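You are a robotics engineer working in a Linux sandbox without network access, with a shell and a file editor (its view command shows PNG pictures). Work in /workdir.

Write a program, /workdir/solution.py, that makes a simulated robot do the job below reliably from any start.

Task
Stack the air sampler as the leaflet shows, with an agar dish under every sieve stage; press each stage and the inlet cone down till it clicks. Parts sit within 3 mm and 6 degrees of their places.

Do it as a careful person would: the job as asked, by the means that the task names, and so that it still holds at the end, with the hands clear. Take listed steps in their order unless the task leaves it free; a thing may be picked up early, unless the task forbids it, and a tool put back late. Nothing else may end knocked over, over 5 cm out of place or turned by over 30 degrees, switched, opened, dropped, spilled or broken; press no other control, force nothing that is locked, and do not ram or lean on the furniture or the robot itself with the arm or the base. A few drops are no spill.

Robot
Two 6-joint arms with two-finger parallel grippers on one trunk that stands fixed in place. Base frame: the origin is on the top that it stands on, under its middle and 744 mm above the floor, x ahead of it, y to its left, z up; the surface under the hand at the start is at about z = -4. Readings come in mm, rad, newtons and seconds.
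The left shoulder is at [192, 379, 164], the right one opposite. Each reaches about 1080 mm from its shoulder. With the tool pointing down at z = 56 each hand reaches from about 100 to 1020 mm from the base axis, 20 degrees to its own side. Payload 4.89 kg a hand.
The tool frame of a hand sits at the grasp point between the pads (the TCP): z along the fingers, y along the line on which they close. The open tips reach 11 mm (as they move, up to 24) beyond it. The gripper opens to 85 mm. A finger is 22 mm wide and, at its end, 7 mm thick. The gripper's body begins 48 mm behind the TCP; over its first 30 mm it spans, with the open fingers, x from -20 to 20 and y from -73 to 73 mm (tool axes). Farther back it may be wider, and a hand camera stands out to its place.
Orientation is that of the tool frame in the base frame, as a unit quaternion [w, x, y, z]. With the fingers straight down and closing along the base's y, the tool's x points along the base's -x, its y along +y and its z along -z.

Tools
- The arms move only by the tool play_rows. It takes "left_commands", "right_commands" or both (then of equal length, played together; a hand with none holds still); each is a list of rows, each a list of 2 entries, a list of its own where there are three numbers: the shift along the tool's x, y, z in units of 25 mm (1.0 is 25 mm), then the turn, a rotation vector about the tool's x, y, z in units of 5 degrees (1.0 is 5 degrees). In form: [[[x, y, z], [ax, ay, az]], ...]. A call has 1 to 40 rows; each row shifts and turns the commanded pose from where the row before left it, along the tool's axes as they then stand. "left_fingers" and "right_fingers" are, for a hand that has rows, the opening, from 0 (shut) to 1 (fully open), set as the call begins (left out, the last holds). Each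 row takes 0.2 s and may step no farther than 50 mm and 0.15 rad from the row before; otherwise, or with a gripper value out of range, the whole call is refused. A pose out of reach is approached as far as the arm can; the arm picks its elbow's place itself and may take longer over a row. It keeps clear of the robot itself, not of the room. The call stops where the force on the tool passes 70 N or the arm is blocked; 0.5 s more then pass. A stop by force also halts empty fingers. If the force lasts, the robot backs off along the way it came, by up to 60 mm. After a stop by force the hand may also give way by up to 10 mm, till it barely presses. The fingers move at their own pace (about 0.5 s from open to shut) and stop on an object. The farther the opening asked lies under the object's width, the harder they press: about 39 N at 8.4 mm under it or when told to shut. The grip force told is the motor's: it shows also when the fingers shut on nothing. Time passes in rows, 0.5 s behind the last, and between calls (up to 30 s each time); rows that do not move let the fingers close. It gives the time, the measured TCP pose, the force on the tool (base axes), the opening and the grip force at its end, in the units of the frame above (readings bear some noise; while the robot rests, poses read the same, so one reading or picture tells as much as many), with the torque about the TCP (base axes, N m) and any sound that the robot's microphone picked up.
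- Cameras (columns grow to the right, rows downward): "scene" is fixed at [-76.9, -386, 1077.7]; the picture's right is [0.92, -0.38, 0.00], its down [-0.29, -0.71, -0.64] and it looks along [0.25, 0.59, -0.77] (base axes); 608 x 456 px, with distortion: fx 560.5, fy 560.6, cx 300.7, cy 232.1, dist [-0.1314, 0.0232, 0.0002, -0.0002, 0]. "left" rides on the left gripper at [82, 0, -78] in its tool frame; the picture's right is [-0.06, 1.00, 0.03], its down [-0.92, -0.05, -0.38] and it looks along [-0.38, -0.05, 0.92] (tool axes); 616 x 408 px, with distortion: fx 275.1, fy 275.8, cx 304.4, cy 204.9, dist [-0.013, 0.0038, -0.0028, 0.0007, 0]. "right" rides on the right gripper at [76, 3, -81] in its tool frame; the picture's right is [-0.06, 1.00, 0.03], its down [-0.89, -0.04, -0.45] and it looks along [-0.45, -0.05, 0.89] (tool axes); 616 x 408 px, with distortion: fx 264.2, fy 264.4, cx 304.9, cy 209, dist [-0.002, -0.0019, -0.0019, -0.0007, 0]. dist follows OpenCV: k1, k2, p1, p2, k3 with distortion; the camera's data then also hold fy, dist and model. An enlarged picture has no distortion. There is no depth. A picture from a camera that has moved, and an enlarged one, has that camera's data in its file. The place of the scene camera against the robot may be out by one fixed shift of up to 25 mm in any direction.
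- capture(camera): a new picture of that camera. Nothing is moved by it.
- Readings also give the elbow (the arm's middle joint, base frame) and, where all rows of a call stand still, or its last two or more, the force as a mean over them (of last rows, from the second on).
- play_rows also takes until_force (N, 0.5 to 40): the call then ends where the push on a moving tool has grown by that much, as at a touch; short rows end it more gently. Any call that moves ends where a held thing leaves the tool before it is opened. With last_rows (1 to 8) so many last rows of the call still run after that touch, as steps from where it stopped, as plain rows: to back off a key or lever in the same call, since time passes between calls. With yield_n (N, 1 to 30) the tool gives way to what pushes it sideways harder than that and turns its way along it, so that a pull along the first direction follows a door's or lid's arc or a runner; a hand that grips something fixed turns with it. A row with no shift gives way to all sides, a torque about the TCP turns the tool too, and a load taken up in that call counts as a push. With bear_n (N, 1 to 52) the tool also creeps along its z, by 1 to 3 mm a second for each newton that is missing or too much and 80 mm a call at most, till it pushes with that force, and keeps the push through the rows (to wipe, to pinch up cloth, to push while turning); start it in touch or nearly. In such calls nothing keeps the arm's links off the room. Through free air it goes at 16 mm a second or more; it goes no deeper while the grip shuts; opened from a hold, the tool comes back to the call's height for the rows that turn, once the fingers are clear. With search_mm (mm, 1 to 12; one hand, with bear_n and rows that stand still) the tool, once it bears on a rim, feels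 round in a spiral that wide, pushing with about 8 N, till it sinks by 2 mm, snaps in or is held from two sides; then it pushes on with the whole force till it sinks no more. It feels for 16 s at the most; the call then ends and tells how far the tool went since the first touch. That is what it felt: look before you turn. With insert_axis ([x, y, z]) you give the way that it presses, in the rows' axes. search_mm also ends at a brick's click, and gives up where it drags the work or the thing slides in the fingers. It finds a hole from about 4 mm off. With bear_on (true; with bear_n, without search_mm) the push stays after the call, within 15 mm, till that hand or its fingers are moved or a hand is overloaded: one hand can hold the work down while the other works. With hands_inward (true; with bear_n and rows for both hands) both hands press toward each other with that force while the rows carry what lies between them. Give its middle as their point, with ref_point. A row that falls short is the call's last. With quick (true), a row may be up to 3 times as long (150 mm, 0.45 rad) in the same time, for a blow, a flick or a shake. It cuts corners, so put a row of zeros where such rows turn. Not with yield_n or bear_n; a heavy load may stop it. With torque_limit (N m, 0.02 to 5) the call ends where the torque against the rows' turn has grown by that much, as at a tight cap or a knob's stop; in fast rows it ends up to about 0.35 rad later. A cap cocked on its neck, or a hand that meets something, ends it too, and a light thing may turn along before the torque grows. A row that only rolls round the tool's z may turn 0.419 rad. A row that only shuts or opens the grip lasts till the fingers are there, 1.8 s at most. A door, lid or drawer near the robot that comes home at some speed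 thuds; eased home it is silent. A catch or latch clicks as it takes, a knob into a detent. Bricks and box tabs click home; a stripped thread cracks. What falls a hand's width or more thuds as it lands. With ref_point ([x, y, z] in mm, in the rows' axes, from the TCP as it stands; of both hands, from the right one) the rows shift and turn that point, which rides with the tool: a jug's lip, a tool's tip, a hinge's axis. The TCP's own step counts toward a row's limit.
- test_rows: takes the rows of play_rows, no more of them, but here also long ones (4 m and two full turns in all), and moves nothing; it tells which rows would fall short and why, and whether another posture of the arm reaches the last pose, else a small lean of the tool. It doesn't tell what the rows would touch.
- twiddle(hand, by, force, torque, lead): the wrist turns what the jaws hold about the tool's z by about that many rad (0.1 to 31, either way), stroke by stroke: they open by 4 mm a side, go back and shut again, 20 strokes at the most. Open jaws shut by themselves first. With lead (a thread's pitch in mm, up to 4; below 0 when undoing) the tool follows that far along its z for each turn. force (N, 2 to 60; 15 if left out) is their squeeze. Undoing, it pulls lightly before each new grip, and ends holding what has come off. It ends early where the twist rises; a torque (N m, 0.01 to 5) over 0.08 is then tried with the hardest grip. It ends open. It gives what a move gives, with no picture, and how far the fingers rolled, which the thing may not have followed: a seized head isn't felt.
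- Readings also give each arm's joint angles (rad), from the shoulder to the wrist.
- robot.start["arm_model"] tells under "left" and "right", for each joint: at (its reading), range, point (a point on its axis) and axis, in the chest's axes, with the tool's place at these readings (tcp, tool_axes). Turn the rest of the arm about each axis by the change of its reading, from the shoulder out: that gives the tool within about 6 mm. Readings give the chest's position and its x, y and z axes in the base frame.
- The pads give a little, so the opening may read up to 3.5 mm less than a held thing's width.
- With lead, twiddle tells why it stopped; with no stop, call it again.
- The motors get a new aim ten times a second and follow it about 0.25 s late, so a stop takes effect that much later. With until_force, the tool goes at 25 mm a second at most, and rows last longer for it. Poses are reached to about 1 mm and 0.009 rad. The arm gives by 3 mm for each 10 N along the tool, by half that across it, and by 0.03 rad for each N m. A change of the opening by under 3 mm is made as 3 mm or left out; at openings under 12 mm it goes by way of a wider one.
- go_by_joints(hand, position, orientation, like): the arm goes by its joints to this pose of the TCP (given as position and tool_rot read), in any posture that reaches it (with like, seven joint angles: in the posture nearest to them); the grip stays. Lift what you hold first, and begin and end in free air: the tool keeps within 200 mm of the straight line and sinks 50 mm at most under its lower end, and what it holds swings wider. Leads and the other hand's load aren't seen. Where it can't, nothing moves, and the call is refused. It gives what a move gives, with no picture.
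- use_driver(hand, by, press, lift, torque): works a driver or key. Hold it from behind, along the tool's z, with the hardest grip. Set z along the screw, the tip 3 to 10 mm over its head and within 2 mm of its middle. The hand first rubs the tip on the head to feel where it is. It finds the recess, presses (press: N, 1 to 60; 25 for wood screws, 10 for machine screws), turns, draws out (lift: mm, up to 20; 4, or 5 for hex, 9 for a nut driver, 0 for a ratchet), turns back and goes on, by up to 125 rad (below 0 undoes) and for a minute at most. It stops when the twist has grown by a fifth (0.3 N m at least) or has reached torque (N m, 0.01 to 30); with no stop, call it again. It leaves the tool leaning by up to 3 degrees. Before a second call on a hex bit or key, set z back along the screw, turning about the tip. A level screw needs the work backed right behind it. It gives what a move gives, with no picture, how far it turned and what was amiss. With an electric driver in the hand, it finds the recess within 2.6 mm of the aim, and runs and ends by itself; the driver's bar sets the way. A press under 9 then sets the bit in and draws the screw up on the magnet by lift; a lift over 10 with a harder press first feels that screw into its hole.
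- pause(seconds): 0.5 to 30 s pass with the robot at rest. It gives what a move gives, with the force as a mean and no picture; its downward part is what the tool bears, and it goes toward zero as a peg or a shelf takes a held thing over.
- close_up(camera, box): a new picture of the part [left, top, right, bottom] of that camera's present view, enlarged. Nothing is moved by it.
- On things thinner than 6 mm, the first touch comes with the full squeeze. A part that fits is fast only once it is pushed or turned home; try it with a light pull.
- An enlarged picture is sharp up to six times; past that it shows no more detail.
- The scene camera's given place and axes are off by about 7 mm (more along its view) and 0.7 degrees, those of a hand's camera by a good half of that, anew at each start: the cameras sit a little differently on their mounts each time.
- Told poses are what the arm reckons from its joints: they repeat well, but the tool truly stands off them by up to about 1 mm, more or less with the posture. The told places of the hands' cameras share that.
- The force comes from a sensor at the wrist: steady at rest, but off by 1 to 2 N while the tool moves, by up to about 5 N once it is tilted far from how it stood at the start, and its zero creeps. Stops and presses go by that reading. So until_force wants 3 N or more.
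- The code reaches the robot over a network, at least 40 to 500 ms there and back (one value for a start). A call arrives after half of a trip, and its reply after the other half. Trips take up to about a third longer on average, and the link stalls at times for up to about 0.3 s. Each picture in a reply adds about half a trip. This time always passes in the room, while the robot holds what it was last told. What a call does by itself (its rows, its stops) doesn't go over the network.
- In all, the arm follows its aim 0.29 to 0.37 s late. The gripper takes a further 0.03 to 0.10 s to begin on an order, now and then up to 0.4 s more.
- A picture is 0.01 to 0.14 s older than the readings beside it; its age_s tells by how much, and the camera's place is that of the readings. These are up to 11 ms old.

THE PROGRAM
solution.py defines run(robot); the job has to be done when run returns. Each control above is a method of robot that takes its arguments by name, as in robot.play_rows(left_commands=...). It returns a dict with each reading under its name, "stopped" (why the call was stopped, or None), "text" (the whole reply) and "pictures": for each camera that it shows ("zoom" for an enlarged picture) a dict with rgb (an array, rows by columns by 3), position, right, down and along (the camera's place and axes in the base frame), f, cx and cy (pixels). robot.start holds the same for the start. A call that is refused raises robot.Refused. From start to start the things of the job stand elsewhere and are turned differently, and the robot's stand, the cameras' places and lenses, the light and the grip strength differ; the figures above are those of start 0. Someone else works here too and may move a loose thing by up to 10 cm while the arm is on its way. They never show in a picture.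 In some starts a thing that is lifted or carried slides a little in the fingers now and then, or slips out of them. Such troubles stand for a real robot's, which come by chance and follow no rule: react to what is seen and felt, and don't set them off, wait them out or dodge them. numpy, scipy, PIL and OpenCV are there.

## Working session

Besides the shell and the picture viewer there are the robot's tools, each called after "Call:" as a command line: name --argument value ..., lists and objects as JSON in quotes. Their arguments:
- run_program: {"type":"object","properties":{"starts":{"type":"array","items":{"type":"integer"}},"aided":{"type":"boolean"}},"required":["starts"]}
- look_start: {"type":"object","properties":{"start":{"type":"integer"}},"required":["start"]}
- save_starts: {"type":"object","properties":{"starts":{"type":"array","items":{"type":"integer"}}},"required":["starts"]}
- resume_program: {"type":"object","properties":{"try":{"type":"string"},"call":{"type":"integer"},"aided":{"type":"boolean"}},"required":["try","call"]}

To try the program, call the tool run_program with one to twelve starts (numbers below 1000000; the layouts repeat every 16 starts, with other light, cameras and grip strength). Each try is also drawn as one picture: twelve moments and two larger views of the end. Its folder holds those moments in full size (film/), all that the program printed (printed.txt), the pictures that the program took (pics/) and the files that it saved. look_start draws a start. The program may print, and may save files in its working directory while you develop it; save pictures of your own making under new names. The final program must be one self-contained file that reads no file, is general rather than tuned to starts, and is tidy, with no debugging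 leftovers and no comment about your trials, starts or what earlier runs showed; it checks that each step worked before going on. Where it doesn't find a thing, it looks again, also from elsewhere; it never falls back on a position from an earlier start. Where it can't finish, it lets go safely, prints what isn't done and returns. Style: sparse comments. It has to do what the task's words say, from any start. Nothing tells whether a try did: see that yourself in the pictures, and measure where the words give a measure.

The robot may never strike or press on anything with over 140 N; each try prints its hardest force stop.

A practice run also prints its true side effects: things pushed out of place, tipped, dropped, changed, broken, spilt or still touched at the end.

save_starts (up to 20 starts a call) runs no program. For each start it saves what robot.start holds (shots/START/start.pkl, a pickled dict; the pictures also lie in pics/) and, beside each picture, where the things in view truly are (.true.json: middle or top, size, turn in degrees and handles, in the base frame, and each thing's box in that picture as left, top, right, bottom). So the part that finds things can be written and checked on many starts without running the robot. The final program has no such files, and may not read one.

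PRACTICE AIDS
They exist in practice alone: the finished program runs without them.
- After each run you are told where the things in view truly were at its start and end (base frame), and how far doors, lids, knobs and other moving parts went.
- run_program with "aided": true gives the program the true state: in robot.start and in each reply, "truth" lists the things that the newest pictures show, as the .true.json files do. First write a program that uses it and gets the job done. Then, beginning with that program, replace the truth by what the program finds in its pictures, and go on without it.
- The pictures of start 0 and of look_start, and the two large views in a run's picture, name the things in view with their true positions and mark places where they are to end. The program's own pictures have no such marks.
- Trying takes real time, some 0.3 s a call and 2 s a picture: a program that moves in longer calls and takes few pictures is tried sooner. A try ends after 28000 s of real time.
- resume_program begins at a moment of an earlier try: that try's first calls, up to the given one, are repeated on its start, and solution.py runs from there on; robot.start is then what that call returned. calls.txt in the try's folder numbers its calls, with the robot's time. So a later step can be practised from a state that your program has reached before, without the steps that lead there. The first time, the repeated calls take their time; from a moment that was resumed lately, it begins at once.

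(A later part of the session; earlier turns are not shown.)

Call:
run_program --starts '[403,406,407,408,409,411,412,413,414,415,425,430]'

```text
start 403: the program ran to its end; ended at 742 s after 738 calls; force stops 0; side effects: none; picture: runs/034_start403/film.png
truly, at the start (base frame, mm): small agar dish middle [145.0, 177.0, 3.0], turned 102.0 degrees; small agar dish middle [154.0, 65.0, 3.0], turned -54.0 degrees; small agar dish middle [232.0, 173.0, 3.0], turned 144.0 degrees; small agar dish middle [244.0, 106.0, 3.0], turned 34.0 degrees; small agar dish middle [315.0, 197.0, 3.0], turned 22.0 degrees; small agar dish middle [335.0, 79.0, 3.0], turned 159.0 degrees; purple sieve stage middle [234.0, 716.0, 9.0], turned 110.0 degrees; blue sieve stage middle [233.0, 832.0, 9.0], turned -151.0 degrees; green sieve stage middle [124.0, 801.0, 9.0], turned -14.0 degrees; yellow sieve stage middle [92.0, 692.0, 9.0], turned 131.0 degrees; orange sieve stage middle [341.0, 714.0, 9.0], turned -77.0 degrees; red sieve stage middle [328.0, 875.0, 9.0], turned 2.0 degrees; inlet cone middle [388.0, 177.0, 25.0], turned -69.0 degrees; blue plug middle [534.0, 2.0, 0.0], turned -173.0 degrees; yellow plug middle [566.0, 5.0, 0.0], turned -173.0 degrees; red plug middle [599.0, 9.0, 0.0], turned -173.0 degrees
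truly, at the end (base frame, mm): small agar dish middle [309.0, 488.0, 159.0], turned -153.0 degrees; purple sieve stage middle [308.0, 488.0, 64.0], turned 65.0 degrees; blue sieve stage middle [308.0, 488.0, 84.0], turned 162.0 degrees; green sieve stage middle [308.0, 488.0, 104.0], turned -74.0 degrees; yellow sieve stage middle [308.0, 488.0, 125.0], turned -4.0 degrees; orange sieve stage middle [308.0, 488.0, 145.0], turned -107.0 degrees; red sieve stage middle [308.0, 488.0, 165.0], turned 17.0 degrees; inlet cone middle [308.0, 488.0, 201.0], turned -10.0 degrees; air sampler pump middle [308.0, 488.0, 25.0], turned -84.0 degrees; sampler leaflet middle [574.0, 531.0, 127.0], turned -84.0 degrees
Trouble: not all stages are to be seen.
Trouble: stopped in row 5 (left hand): the held thing left the tool; the commanded pose is now the measured one.
The sampler is stacked.

start 406: the program ran to its end; ended at 744 s after 744 calls; force stops 0; side effects: none; picture: runs/034_start406/film.png
truly, at the start (base frame, mm): small agar dish middle [131.0, 187.0, 8.0], turned -28.0 degrees; small agar dish middle [129.0, 73.0, 8.0], turned -119.0 degrees; small agar dish middle [213.0, 188.0, 8.0], turned -167.0 degrees; small agar dish middle [235.0, 54.0, 8.0], turned -85.0 degrees; small agar dish middle [309.0, 186.0, 8.0], turned -104.0 degrees; small agar dish middle [299.0, 86.0, 8.0], turned -9.0 degrees; purple sieve stage middle [243.0, 770.0, 13.0], turned -40.0 degrees; blue sieve stage middle [321.0, 746.0, 13.0], turned 150.0 degrees; green sieve stage middle [253.0, 650.0, 13.0], turned -75.0 degrees; yellow sieve stage middle [364.0, 683.0, 13.0], turned -124.0 degrees; orange sieve stage middle [152.0, 747.0, 13.0], turned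 -37.0 degrees; red sieve stage middle [149.0, 623.0, 13.0], turned -13.0 degrees; inlet cone middle [352.0, 114.0, 27.0], turned 28.0 degrees; blue plug middle [496.0, -84.0, 5.0], turned -177.0 degrees; yellow plug middle [529.0, -82.0, 5.0], turned -177.0 degrees; sampler leaflet middle [572.0, 340.0, 120.0], turned -90.0 degrees
truly, at the end (base frame, mm): small agar dish middle [307.0, 408.0, 149.0], turned 3.0 degrees; purple sieve stage middle [307.0, 408.0, 62.0], turned -130.0 degrees; blue sieve stage middle [307.0, 408.0, 81.0], turned 89.0 degrees; green sieve stage middle [307.0, 408.0, 99.0], turned -120.0 degrees; yellow sieve stage middle [307.0, 408.0, 118.0], turned 176.0 degrees; orange sieve stage middle [307.0, 408.0, 137.0], turned -113.0 degrees; red sieve stage middle [307.0, 408.0, 155.0], turned -118.0 degrees; inlet cone middle [307.0, 408.0, 188.0], turned 88.0 degrees; air sampler pump middle [307.0, 408.0, 26.0], turned -67.0 degrees; sampler leaflet middle [572.0, 340.0, 120.0], turned -90.0 degrees
Trouble: the dish is not where it was.
The sampler is stacked.

start 407: the program ran to its end; ended at 779 s after 575 calls; force stops 0; side effects: none; picture: runs/034_start407/film.png
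truly, at the start (base frame, mm): small agar dish middle [225.0, 121.0, 3.0], turned 158.0 degrees; small agar dish middle [228.0, 53.0, 3.0], turned -146.0 degrees; small agar dish middle [310.0, 150.0, 3.0], turned -18.0 degrees; small agar dish middle [304.0, 56.0, 3.0], turned -83.0 degrees; small agar dish middle [397.0, 122.0, 3.0], turned -174.0 degrees; small agar dish middle [387.0, 15.0, 3.0], turned -97.0 degrees; purple sieve stage middle [380.0, 645.0, 9.0], turned 86.0 degrees; blue sieve stage middle [332.0, 754.0, 9.0], turned -154.0 degrees; green sieve stage middle [283.0, 635.0, 9.0], turned 102.0 degrees; yellow sieve stage middle [471.0, 647.0, 9.0], turned 72.0 degrees; orange sieve stage middle [615.0, 644.0, 5.0], turned 54.0 degrees; red sieve stage middle [441.0, 734.0, 9.0], turned 53.0 degrees; inlet cone middle [461.0, 97.0, 24.0], turned -35.0 degrees; agar tray middle [341.0, 86.0, 0.0], turned -94.0 degrees; air sampler pump middle [411.0, 415.0, 23.0], turned -94.0 degrees; blue plug middle [525.0, -116.0, 1.0], turned 174.0 degrees
truly, at the end (base frame, mm): purple sieve stage middle [411.0, 415.0, 60.0], turned 41.0 degrees; blue sieve stage middle [411.0, 415.0, 79.0], turned 145.0 degrees; green sieve stage middle [411.0, 415.0, 98.0], turned 72.0 degrees; yellow sieve stage middle [411.0, 415.0, 117.0], turned 43.0 degrees; orange sieve stage middle [411.0, 415.0, 136.0], turned -111.0 degrees; red sieve stage middle [411.0, 415.0, 155.0], turned 7.0 degrees; inlet cone middle [411.0, 415.0, 189.0], turned 4.0 degrees; air sampler pump middle [411.0, 415.0, 23.0], turned -94.0 degrees; sampler leaflet middle [676.0, 358.0, 119.0], turned -98.0 degrees; fermenter controller middle [425.0, -542.0, 59.0], turned 38.0 degrees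; blue plug middle [464.0, -713.0, 1.0], turned 174.0 degrees; yellow plug middle [497.0, -716.0, 1.0], turned 174.0 degrees
Trouble: stopped in row 1 (left hand): the held thing left the tool; the commanded pose is now the measured one.
The sampler is stacked.

start 408: the program ran to its end; ended at 744 s after 571 calls; force stops 0; side effects: none; picture: runs/034_start408/film.png
truly, at the start (base frame, mm): small agar dish middle [191.0, 181.0, 6.0], turned 44.0 degrees; small agar dish middle [175.0, 67.0, 6.0], turned -155.0 degrees; small agar dish middle [259.0, 128.0, 6.0], turned 175.0 degrees; small agar dish middle [241.0, 37.0, 6.0], turned 31.0 degrees; small agar dish middle [339.0, 122.0, 6.0], turned -59.0 degrees; small agar dish middle [321.0, 23.0, 6.0], turned -112.0 degrees; purple sieve stage middle [253.0, 782.0, 12.0], turned 83.0 degrees; blue sieve stage middle [204.0, 693.0, 12.0], turned 120.0 degrees; green sieve stage middle [293.0, 671.0, 12.0], turned 180.0 degrees; yellow sieve stage middle [397.0, 629.0, 12.0], turned -59.0 degrees; orange sieve stage middle [546.0, 733.0, 8.0], turned 156.0 degrees; red sieve stage middle [333.0, 744.0, 12.0], turned 118.0 degrees; inlet cone middle [397.0, 77.0, 27.0], turned 82.0 degrees; air sampler pump middle [330.0, 387.0, 26.0], turned -120.0 degrees; sampler leaflet middle [603.0, 397.0, 123.0], turned -90.0 degrees; agar tray middle [276.0, 101.0, 4.0], turned -103.0 degrees
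truly, at the end (base frame, mm): purple sieve stage middle [330.0, 388.0, 64.0], turned -7.0 degrees; blue sieve stage middle [330.0, 388.0, 83.0], turned -9.0 degrees; green sieve stage middle [330.0, 388.0, 102.0], turned 134.0 degrees; yellow sieve stage middle [330.0, 388.0, 121.0], turned -73.0 degrees; orange sieve stage middle [330.0, 388.0, 141.0], turned 170.0 degrees; red sieve stage middle [330.0, 388.0, 160.0], turned 74.0 degrees; inlet cone middle [330.0, 388.0, 194.0], turned 128.0 degrees; air sampler pump middle [330.0, 388.0, 26.0], turned -120.0 degrees; fermenter controller middle [336.0, -511.0, 63.0], turned 86.0 degrees; sampler leaflet middle [603.0, 397.0, 123.0], turned -90.0 degrees; blue plug middle [416.0, -728.0, 4.0], turned 175.0 degrees; yellow plug middle [449.0, -731.0, 4.0], turned 175.0 degrees; red plug middle [479.0, -734.0, 4.0], turned 175.0 degrees
Trouble: stopped in row 1 (left hand): the held thing left the tool; the commanded pose is now the measured one.
The sampler is stacked.

start 409: the program ran to its end; ended at 1255 s after 1349 calls; force stops 0; side effects: none; picture: runs/034_start409/film.png
truly, at the start (base frame, mm): small agar dish middle [201.0, -307.0, 1.0], turned -26.0 degrees; small agar dish middle [178.0, -426.0, 1.0], turned -32.0 degrees; small agar dish middle [258.0, -291.0, 1.0], turned -80.0 degrees; small agar dish middle [279.0, -427.0, 1.0], turned 138.0 degrees; small agar dish middle [357.0, -292.0, 1.0], turned 65.0 degrees; small agar dish middle [359.0, -414.0, 1.0], turned -176.0 degrees; purple sieve stage middle [331.0, 297.0, 7.0], turned -112.0 degrees; blue sieve stage middle [315.0, 200.0, 7.0], turned 44.0 degrees; green sieve stage middle [397.0, 199.0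, 7.0], turned 85.0 degrees; yellow sieve stage middle [203.0, 196.0, 7.0], turned -151.0 degrees; orange sieve stage middle [215.0, 326.0, 7.0], turned 53.0 degrees; red sieve stage middle [438.0, 280.0, 7.0], turned 126.0 degrees; inlet cone middle [420.0, -365.0, 22.0], turned 113.0 degrees; sampler leaflet middle [611.0, -17.0, 122.0], turned -91.0 degrees; air sampler pump middle [354.0, -19.0, 22.0], turned -91.0 degrees; blue plug middle [550.0, -515.0, -2.0], turned -177.0 degrees
truly, at the end (base frame, mm): small agar dish middle [355.0, -18.0, 134.0], turned -20.0 degrees; small agar dish middle [354.0, -18.0, 154.0], turned 38.0 degrees; purple sieve stage middle [354.0, -18.0, 61.0], turned -113.0 degrees; blue sieve stage middle [354.0, -18.0, 80.0], turned 58.0 degrees; green sieve stage middle [354.0, -18.0, 100.0], turned 84.0 degrees; yellow sieve stage middle [354.0, -18.0, 120.0], turned -146.0 degrees; orange sieve stage middle [354.0, -18.0, 140.0], turned -145.0 degrees; red sieve stage middle [354.0, -18.0, 160.0], turned 171.0 degrees; inlet cone middle [354.0, -18.0, 195.0], turned 158.0 degrees; air sampler pump middle [354.0, -18.0, 22.0], turned -91.0 degrees; sampler leaflet middle [611.0, -17.0, 122.0], turned -91.0 degrees; teal t-shirt middle [493.0, 608.0, 41.0], its own corners (two of the hem, then the upper outer ends) [[338.0, 555.0, 38.0], [333.0, 647.0, 40.0], [433.0, 705.0, 40.0], [443.0, 505.0, 40.0]], the middle of its top edge [309.0, 599.0, 32.0], 28% lying open; folded teal t-shirt middle [479.0, 603.0, 20.0], turned 94.0 degrees
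Trouble: stopped in row 4 (right hand): the held thing left the tool; the commanded pose is now the measured one.
Trouble: the stage is not home.
Trouble: the dish is out of reach.
The sampler is stacked.

start 411: the program ran to its end; ended at 710 s after 597 calls; force stops 0; side effects: none; picture: runs/034_start411/film.png
truly, at the start (base frame, mm): small agar dish middle [206.0, 169.0, 6.0], turned -56.0 degrees; small agar dish middle [195.0, 82.0, 6.0], turned 75.0 degrees; small agar dish middle [290.0, 168.0, 6.0], turned -83.0 degrees; small agar dish middle [263.0, 56.0, 6.0], turned -13.0 degrees; small agar dish middle [351.0, 140.0, 6.0], turned -91.0 degrees; small agar dish middle [356.0, 45.0, 6.0], turned 101.0 degrees; purple sieve stage middle [268.0, 660.0, 12.0], turned 17.0 degrees; blue sieve stage middle [236.0, 778.0, 12.0], turned 26.0 degrees; green sieve stage middle [481.0, 682.0, 9.0], turned 132.0 degrees; yellow sieve stage middle [160.0, 741.0, 12.0], turned 159.0 degrees; red sieve stage middle [349.0, 752.0, 12.0], turned -109.0 degrees; inlet cone middle [417.0, 118.0, 28.0], turned 100.0 degrees; teal t-shirt middle [451.0, 1050.0, 46.0], its own corners (two of the hem, then the upper outer ends) [[298.0, 992.0, 44.0], [290.0, 1084.0, 45.0], [388.0, 1145.0, 45.0], [404.0, 945.0, 45.0]], the middle of its top edge [268.0, 1035.0, 37.0], 28% lying open; folded teal t-shirt middle [438.0, 1045.0, 26.0], turned 96.0 degrees; folded teal t-shirt middle [431.0, 1050.0, 6.0], turned 93.0 degrees; sieve tray middle [249.0, 720.0, 3.0], turned -85.0 degrees
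truly, at the end (base frame, mm): purple sieve stage middle [333.0, 434.0, 67.0], turned -27.0 degrees; blue sieve stage middle [333.0, 434.0, 87.0], turned -20.0 degrees; green sieve stage middle [333.0, 434.0, 107.0], turned 86.0 degrees; yellow sieve stage middle [333.0, 434.0, 127.0], turned 100.0 degrees; orange sieve stage middle [333.0, 434.0, 147.0], turned -93.0 degrees; red sieve stage middle [333.0, 434.0, 167.0], turned -139.0 degrees; inlet cone middle [333.0, 434.0, 202.0], turned 159.0 degrees; air sampler pump middle [333.0, 434.0, 28.0], turned -70.0 degrees; sampler leaflet middle [597.0, 407.0, 129.0], turned -85.0 degrees
The sampler is stacked.

start 412: the program ran to its end; ended at 881 s after 774 calls; force stops 0; side effects: none; picture: runs/034_start412/film.png
truly, at the start (base frame, mm): small agar dish middle [427.0, -216.0, 2.0], turned 118.0 degrees; small agar dish middle [346.0, -157.0, 2.0], turned -105.0 degrees; small agar dish middle [361.0, -252.0, 2.0], turned -170.0 degrees; small agar dish middle [292.0, -212.0, 2.0], turned -131.0 degrees; small agar dish middle [298.0, -328.0, 2.0], turned -101.0 degrees; small agar dish middle [245.0, -272.0, 2.0], turned 17.0 degrees; purple sieve stage middle [857.0, -624.0, 8.0], turned 130.0 degrees; blue sieve stage middle [695.0, -651.0, 8.0], turned -133.0 degrees; green sieve stage middle [787.0, -713.0, 8.0], turned 95.0 degrees; yellow sieve stage middle [651.0, -731.0, 8.0], turned 43.0 degrees; orange sieve stage middle [727.0, -799.0, 8.0], turned 73.0 degrees; red sieve stage middle [778.0, -566.0, 8.0], turned -149.0 degrees; inlet cone middle [245.0, -348.0, 22.0], turned 113.0 degrees; sampler leaflet middle [286.0, -630.0, 115.0], turned 132.0 degrees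; air sampler pump middle [511.0, -497.0, 22.0], turned 128.0 degrees; agar tray middle [312.0, -256.0, 0.0], turned 139.0 degrees
truly, at the end (base frame, mm): small agar dish middle [511.0, -497.0, 52.0], turned -165.0 degrees; purple sieve stage middle [511.0, -497.0, 58.0], turned 54.0 degrees; blue sieve stage middle [511.0, -497.0, 76.0], turned -132.0 degrees; green sieve stage middle [511.0, -497.0, 95.0], turned 95.0 degrees; yellow sieve stage middle [511.0, -497.0, 113.0], turned 58.0 degrees; orange sieve stage middle [511.0, -497.0, 132.0], turned 88.0 degrees; red sieve stage middle [511.0, -497.0, 150.0], turned 136.0 degrees; inlet cone middle [511.0, -497.0, 183.0], turned -172.0 degrees; air sampler pump middle [511.0, -497.0, 22.0], turned 128.0 degrees; sampler leaflet middle [286.0, -630.0, 115.0], turned 132.0 degrees
The sampler is stacked.

start 413: the program ran to its end; ended at 658 s after 548 calls; force stops 0; side effects: none; picture: runs/034_start413/film.png
truly, at the start (base frame, mm): small agar dish middle [243.0, 168.0, 2.0], turned 84.0 degrees; small agar dish middle [307.0, 174.0, 2.0], turned 81.0 degrees; small agar dish middle [296.0, 48.0, 2.0], turned -10.0 degrees; small agar dish middle [358.0, 196.0, 2.0], turned -7.0 degrees; small agar dish middle [367.0, 53.0, 2.0], turned -67.0 degrees; purple sieve stage middle [195.0, 707.0, 8.0], turned 176.0 degrees; blue sieve stage middle [288.0, 671.0, 8.0], turned -11.0 degrees; green sieve stage middle [437.0, 763.0, 8.0], turned 55.0 degrees; yellow sieve stage middle [311.0, 785.0, 8.0], turned 18.0 degrees; orange sieve stage middle [382.0, 624.0, 8.0], turned 154.0 degrees; red sieve stage middle [230.0, 798.0, 8.0], turned 178.0 degrees; inlet cone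 middle [424.0, 124.0, 22.0], turned -66.0 degrees; agar tray middle [323.0, 128.0, -1.0], turned -89.0 degrees; blue plug middle [518.0, -85.0, 0.0], turned 179.0 degrees; yellow plug middle [551.0, -86.0, 0.0], turned 179.0 degrees; air sampler pump middle [362.0, 426.0, 22.0], turned -117.0 degrees
truly, at the end (base frame, mm): purple sieve stage middle [362.0, 426.0, 58.0], turned 56.0 degrees; blue sieve stage middle [362.0, 426.0, 77.0], turned -55.0 degrees; green sieve stage middle [362.0, 426.0, 96.0], turned 71.0 degrees; yellow sieve stage middle [362.0, 426.0, 114.0], turned 17.0 degrees; orange sieve stage middle [362.0, 426.0, 133.0], turned 124.0 degrees; red sieve stage middle [362.0, 426.0, 152.0], turned 58.0 degrees; inlet cone middle [362.0, 426.0, 185.0], turned -21.0 degrees; air sampler pump middle [362.0, 426.0, 22.0], turned -117.0 degrees; sampler leaflet middle [615.0, 496.0, 116.0], turned -92.0 degrees; fermenter controller middle [459.0, -514.0, 64.0], turned 103.0 degrees
The sampler is stacked.

start 414: the program ran to its end; ended at 891 s after 953 calls; force stops 0; side effects: none; picture: runs/034_start414/film.png
truly, at the start (base frame, mm): small agar dish middle [203.0, -190.0, 6.0], turned -135.0 degrees; small agar dish middle [196.0, -285.0, 6.0], turned -26.0 degrees; small agar dish middle [268.0, -183.0, 6.0], turned -25.0 degrees; small agar dish middle [294.0, -274.0, 6.0], turned -48.0 degrees; small agar dish middle [383.0, -192.0, 6.0], turned -88.0 degrees; small agar dish middle [383.0, -307.0, 6.0], turned -51.0 degrees; purple sieve stage middle [240.0, 317.0, 11.0], turned 128.0 degrees; blue sieve stage middle [392.0, 321.0, 11.0], turned 137.0 degrees; green sieve stage middle [297.0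, 410.0, 11.0], turned 146.0 degrees; yellow sieve stage middle [220.0, 384.0, 11.0], turned -141.0 degrees; orange sieve stage middle [313.0, 344.0, 11.0], turned -97.0 degrees; red sieve stage middle [407.0, 410.0, 11.0], turned 14.0 degrees; inlet cone middle [428.0, -240.0, 25.0], turned -157.0 degrees; red plug middle [641.0, -408.0, 3.0], turned -176.0 degrees; yellow plug middle [608.0, -410.0, 3.0], turned -176.0 degrees; white plug middle [676.0, -405.0, 3.0], turned -176.0 degrees
truly, at the end (base frame, mm): small agar dish middle [377.0, 87.0, 150.0], turned -11.0 degrees; small agar dish middle [377.0, 88.0, 112.0], turned -33.0 degrees; small agar dish middle [377.0, 87.0, 131.0], turned -6.0 degrees; purple sieve stage middle [377.0, 88.0, 62.0], turned -142.0 degrees; blue sieve stage middle [377.0, 88.0, 80.0], turned 167.0 degrees; green sieve stage middle [377.0, 88.0, 99.0], turned -4.0 degrees; yellow sieve stage middle [377.0, 88.0, 118.0], turned -65.0 degrees; orange sieve stage middle [377.0, 88.0, 137.0], turned -142.0 degrees; red sieve stage middle [377.0, 88.0, 156.0], turned -31.0 degrees; inlet cone middle [377.0, 88.0, 189.0], turned -156.0 degrees; air sampler pump middle [377.0, 88.0, 25.0], turned -76.0 degrees; sampler leaflet middle [622.0, 137.0, 120.0], turned -89.0 degrees
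The sampler is stacked.

start 415: the program ran to its end; ended at 1312 s after 986 calls; force stops 0; side effects: none; picture: runs/034_start415/film.png
truly, at the start (base frame, mm): small agar dish middle [204.0, -421.0, 8.0], turned 171.0 degrees; small agar dish middle [199.0, -517.0, 8.0], turned 37.0 degrees; small agar dish middle [269.0, -403.0, 8.0], turned 81.0 degrees; small agar dish middle [320.0, -508.0, 8.0], turned -27.0 degrees; small agar dish middle [380.0, -392.0, 8.0], turned -5.0 degrees; small agar dish middle [404.0, -495.0, 8.0], turned 14.0 degrees; purple sieve stage middle [219.0, 271.0, 14.0], turned 84.0 degrees; blue sieve stage middle [193.0, 178.0, 14.0], turned -48.0 degrees; green sieve stage middle [321.0, 217.0, 14.0], turned -166.0 degrees; yellow sieve stage middle [420.0, 175.0, 14.0], turned -110.0 degrees; orange sieve stage middle [315.0, 134.0, 14.0], turned -157.0 degrees; red sieve stage middle [439.0, 109.0, 14.0], turned 58.0 degrees; inlet cone middle [442.0, -437.0, 29.0], turned 8.0 degrees; air sampler pump middle [352.0, -129.0, 29.0], turned -92.0 degrees; sampler leaflet middle [625.0, -87.0, 129.0], turned -83.0 degrees; sieve tray middle [320.0, 193.0, 4.0], turned -104.0 degrees
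truly, at the end (base frame, mm): small agar dish middle [352.0, -127.0, 160.0], turned -174.0 degrees; purple sieve stage middle [352.0, -128.0, 67.0], turned 97.0 degrees; blue sieve stage middle [352.0, -128.0, 87.0], turned -18.0 degrees; green sieve stage middle [352.0, -128.0, 106.0], turned 164.0 degrees; yellow sieve stage middle [352.0, -128.0, 126.0], turned -155.0 degrees; orange sieve stage middle [352.0, -128.0, 146.0], turned -172.0 degrees; red sieve stage middle [352.0, -128.0, 166.0], turned -73.0 degrees; inlet cone middle [352.0, -128.0, 201.0], turned 53.0 degrees; air sampler pump middle [352.0, -128.0, 29.0], turned -92.0 degrees; sampler leaflet middle [625.0, -87.0, 129.0], turned -83.0 degrees
Trouble: the dish is not home.
Trouble: the dish does not go into its seat.
Trouble: the stage does not come up freely.
The sampler is stacked.

start 425: the program ran to its end; ended at 1899 s after 4705 calls; force stops 0; side effects: none; picture: runs/034_start425/film.png
truly, at the start (base frame, mm): small agar dish middle [201.0, -307.0, 1.0], turned -26.0 degrees; small agar dish middle [178.0, -426.0, 1.0], turned -32.0 degrees; small agar dish middle [258.0, -291.0, 1.0], turned -80.0 degrees; small agar dish middle [279.0, -427.0, 1.0], turned 138.0 degrees; small agar dish middle [357.0, -292.0, 1.0], turned 65.0 degrees; small agar dish middle [359.0, -414.0, 1.0], turned -176.0 degrees; purple sieve stage middle [331.0, 297.0, 7.0], turned -112.0 degrees; blue sieve stage middle [315.0, 200.0, 7.0], turned 44.0 degrees; green sieve stage middle [397.0, 199.0, 7.0], turned 85.0 degrees; yellow sieve stage middle [203.0, 196.0, 7.0], turned -151.0 degrees; orange sieve stage middle [215.0, 326.0, 7.0], turned 53.0 degrees; red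 sieve stage middle [438.0, 280.0, 7.0], turned 126.0 degrees; inlet cone middle [420.0, -365.0, 22.0], turned 113.0 degrees; sampler leaflet middle [611.0, -17.0, 122.0], turned -91.0 degrees; bench fermenter middle [511.0, -660.0, 72.0], turned 83.0 degrees; blue plug middle [550.0, -515.0, -2.0], turned -177.0 degrees
truly, at the end (base frame, mm): small agar dish middle [178.0, -426.0, 1.0], turned -32.0 degrees; red sieve stage middle [435.0, 280.0, 7.0], turned 126.0 degrees; inlet cone middle [420.0, -365.0, 22.0], turned 113.0 degrees; sieve tray middle [318.0, 260.0, -2.0], turned -90.0 degrees; teal t-shirt middle [493.0, 608.0, 41.0], its own corners (two of the hem, then the upper outer ends) [[338.0, 555.0, 38.0], [333.0, 647.0, 40.0], [433.0, 705.0, 40.0], [443.0, 505.0, 40.0]], the middle of its top edge [309.0, 599.0, 32.0], 28% lying open; folded teal t-shirt middle [479.0, 603.0, 20.0], turned 94.0 degrees; folded teal t-shirt middle [472.0, 608.0, 1.0], turned 91.0 degrees; sampler leaflet middle [420.0, -12.0, 130.0], turned -87.0 degrees; air sampler pump middle [354.0, -19.0, 22.0], turned -91.0 degrees
Trouble: stopped in row 6 (right hand): the held thing left the tool; the commanded pose is now the measured one.
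Trouble: no dish is to be seen.
Trouble: no dish is to be seen.
Trouble: no dish is to be seen.
Trouble: no dish is to be seen.
Trouble: no dish is to be seen.
Trouble: no dish is to be seen.
Trouble: no dish is to be seen.
Trouble: no dish is to be seen.
Trouble: no dish is to be seen.
Trouble: no dish is to be seen.
Trouble: no dish is to be seen.
Trouble: no dish is to be seen.
Stopped, as a step keeps failing. Not stacked: dish, red, cone.

start 430: the program ran to its end; ended at 1033 s after 953 calls; force stops 0; side effects: none; picture: runs/034_start430/film.png
truly, at the start (base frame, mm): small agar dish middle [203.0, -190.0, 6.0], turned -135.0 degrees; small agar dish middle [196.0, -285.0, 6.0], turned -26.0 degrees; small agar dish middle [268.0, -183.0, 6.0], turned -25.0 degrees; small agar dish middle [294.0, -274.0, 6.0], turned -48.0 degrees; small agar dish middle [383.0, -192.0, 6.0], turned -88.0 degrees; small agar dish middle [383.0, -307.0, 6.0], turned -51.0 degrees; purple sieve stage middle [240.0, 317.0, 11.0], turned 128.0 degrees; blue sieve stage middle [392.0, 321.0, 11.0], turned 137.0 degrees; green sieve stage middle [297.0, 410.0, 11.0], turned 146.0 degrees; yellow sieve stage middle [220.0, 384.0, 11.0], turned -141.0 degrees; orange sieve stage middle [313.0, 344.0, 11.0], turned -97.0 degrees; red sieve stage middle [407.0, 410.0, 11.0], turned 14.0 degrees; inlet cone middle [428.0, -240.0, 25.0], turned -157.0 degrees; sampler leaflet middle [622.0, 137.0, 120.0], turned -89.0 degrees; air sampler pump middle [377.0, 88.0, 25.0], turned -76.0 degrees; agar tray middle [318.0, -239.0, 2.0], turned -83.0 degrees
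truly, at the end (base frame, mm): small agar dish middle [376.0, 87.0, 150.0], turned 5.0 degrees; small agar dish middle [377.0, 87.0, 112.0], turned -34.0 degrees; small agar dish middle [377.0, 88.0, 131.0], turned 10.0 degrees; purple sieve stage middle [377.0, 88.0, 62.0], turned -143.0 degrees; blue sieve stage middle [377.0, 88.0, 80.0], turned 167.0 degrees; green sieve stage middle [377.0, 88.0, 99.0], turned -19.0 degrees; yellow sieve stage middle [377.0, 88.0, 118.0], turned -67.0 degrees; orange sieve stage middle [377.0, 88.0, 137.0], turned -142.0 degrees; red sieve stage middle [377.0, 88.0, 156.0], turned -31.0 degrees; inlet cone middle [377.0, 88.0, 189.0], turned -156.0 degrees; air sampler pump middle [377.0, 88.0, 25.0], turned -76.0 degrees; sampler leaflet middle [622.0, 137.0, 120.0], turned -89.0 degrees
The sampler is stacked.
```

View /workdir/runs/034_start425/film.png

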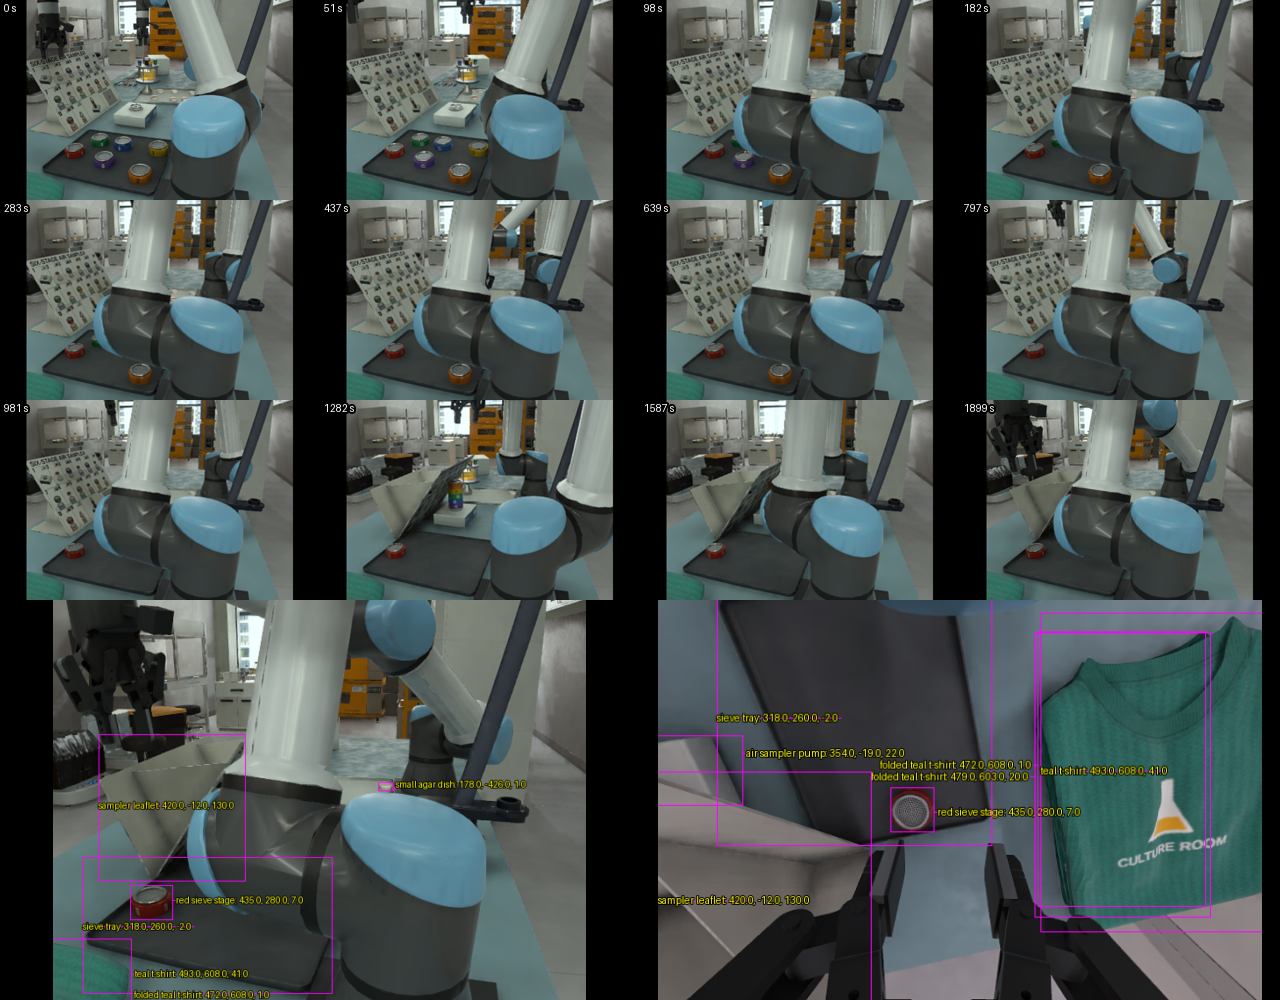

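```bash
cd /workdir; ls runs/034_start425 runs/034_start425/film; ls runs/034_start425/pics | wc -l; ls runs/034_start425/pics | head -60 | tr '\n' ' '; grep -n capture runs/034_start425/calls.txt | awk '{printf "%s:%s ",$1,$2}' | cut -c1-2500
```

```text
runs/034_start425:
calls.txt
film
film.png
pics
printed.txt
solution.py

runs/034_start425/film:
00_0s.png
01_51s.png
02_98s.png
03_182s.png
04_283s.png
05_437s.png
06_639s.png
07_797s.png
08_981s.png
09_1282s.png
10_1587s.png
11_1899s.png
670
000_left.json 000_left.png 000_right.json 000_right.png 000_scene.json 000_scene.png 001_left.json 001_left.png 002_right.json 002_right.png 010_left.json 010_left.png 013_left.json 013_left.png 019_right.json 019_right.png 022_right.json 022_right.png 026_right.json 026_right.png 029_right.json 029_right.png 033_right.json 033_right.png 036_right.json 036_right.png 043_left.json 043_left.png 046_left.json 046_left.png 050_left.json 050_left.png 053_left.json 053_left.png 059_right.json 059_right.png 062_right.json 062_right.png 066_right.json 066_right.png 070_right.json 070_right.png 074_right.json 074_right.png 077_right.json 077_right.png 080_right.json 080_right.png 084_right.json 084_right.png 090_zoom.json 090_zoom.png 093_zoom.json 093_zoom.png 097_zoom.json 097_zoom.png 100_zoom.json 100_zoom.png 1011_right.json 1011_right.png 1:1:0.1 2:2:0.1 9:9:9.6 12:12:10.9 17:17:15.4 20:20:16.7 23:23:21.4 26:26:22.7 29:29:27.9 32:32:29.3 37:37:37.2 40:40:38.5 43:43:43.5 46:46:44.8 51:51:53.7 54:54:55.0 57:57:62.0 60:60:63.3 63:63:69.7 66:66:71.1 69:69:74.4 72:72:75.8 321:321:277.7 324:324:279.0 496:496:390.9 499:499:392.2 639:639:501.6 642:642:502.9 678:678:525.9 681:681:527.1 684:684:530.7 687:687:531.9 690:690:536.0 693:693:537.4 696:696:541.9 699:699:543.2 702:702:547.2 705:705:548.5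 710:710:560.5 713:713:561.8 716:716:566.5 719:719:567.8 738:738:581.6 741:741:582.9 857:857:661.0 860:860:662.3 959:959:778.9 962:962:780.2 965:965:782.9 968:968:784.2 971:971:788.8 974:974:790.0 977:977:796.8 980:980:798.1 985:985:809.9 988:988:811.1 991:991:815.2 994:994:816.5 1571:1571:884.0 1574:1574:885.2 1577:1577:888.0 1580:1580:889.3 1583:1583:894.0 1586:1586:895.2 1589:1589:902.1 1592:1592:903.4 1597:1597:915.2 1600:1600:916.5 1603:1603:920.6 1606:1606:921.9 2049:2049:973.9 2052:2052:975.1 2055:2055:978.1 2058:2058:979.4 2061:2061:984.2 2064:2064:985.5 2067:2067:992.5 2070:2070:993.8 2075:2075:1005.7 2078:2078:1007.0 2572:2572:1055.9 2575:2575:1057.2 2578:2578:1060.1 2581:2581:1061.4 2584:2584:1065.2 2587:2587:1066.5 2590:2590:1071.8 2593:2593:1073.1 2598:2598:1085.5 2601:2601:1086.8 3033:3033:1147.9 3036:3036:1149.2 3039:3039:1153.2 3042:3042:1154.5 3045:3045:1159.2 3048:3048:1160.5 3051:3051:1166.9 3054:3054:1168.2 3059:3059:1180.1 3062:3062:1181.4 3337:3337:1243.9 3340:3340:1245.2 3343:3343:1247.6 3346:3346:1248.9 3349:3349:1252.9 3352:3352:1254.2 3355:3355:1258.4 3358:3358:1259.7 3361:3361:1263.8 3364:3364:1265.1 3369:3369:1277.0 3372:3372:1278.2 3493:3493:1337.8 3496:3496:1339.1 3499:3499:1341.6 3502:3502:1342.9 3505:3505:1347.0 3508:3508:1348.3 3511:3511:1352.5 3514:3514:1353.8 3517:3517:1357.9 3520:3520:1359.4 3525:3525:1371.4 3528:3528:1372.7 3673:3673:1426.3 3676:3676:1427.7 3679:3679:1430.2 3682:3682:1431.5 3685:3685:1435.6 3688:3688:1436.9 3691:3691:1441.1 3694:3694:1442.5 3697:3697:1446.5 3700:3700:1447.8 3703:3703:1452.8 3706:3706:1454.1 3711:3711:1466.5 3714:3714:1467.8 3939:3939:1525.5 3942:3942:1526.8 3945:3945:1531.1 3948:3948:1532.4 3951:3951:1536.9 3954:3954:1538.3 3957:3957:1544.7 3960:3960:1546.0 3965:3965:1557.8 3968:3968:1559.1 4061:4061:1620.2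 4064:4064:1621.5 4067:4067:1623.9 4070:4070:1625.2 4073:4073:1629.2 4076:4076:1630.5 4079:4079:1634.8 4082:4082:1636.1 4085:4085:1640.2 4088:4088:1641.5 4093:4093:1653.3 4096:4096:1654.6 4269:4269:1713.6 4272:4272:1715.1 4275:4275:1717.
```

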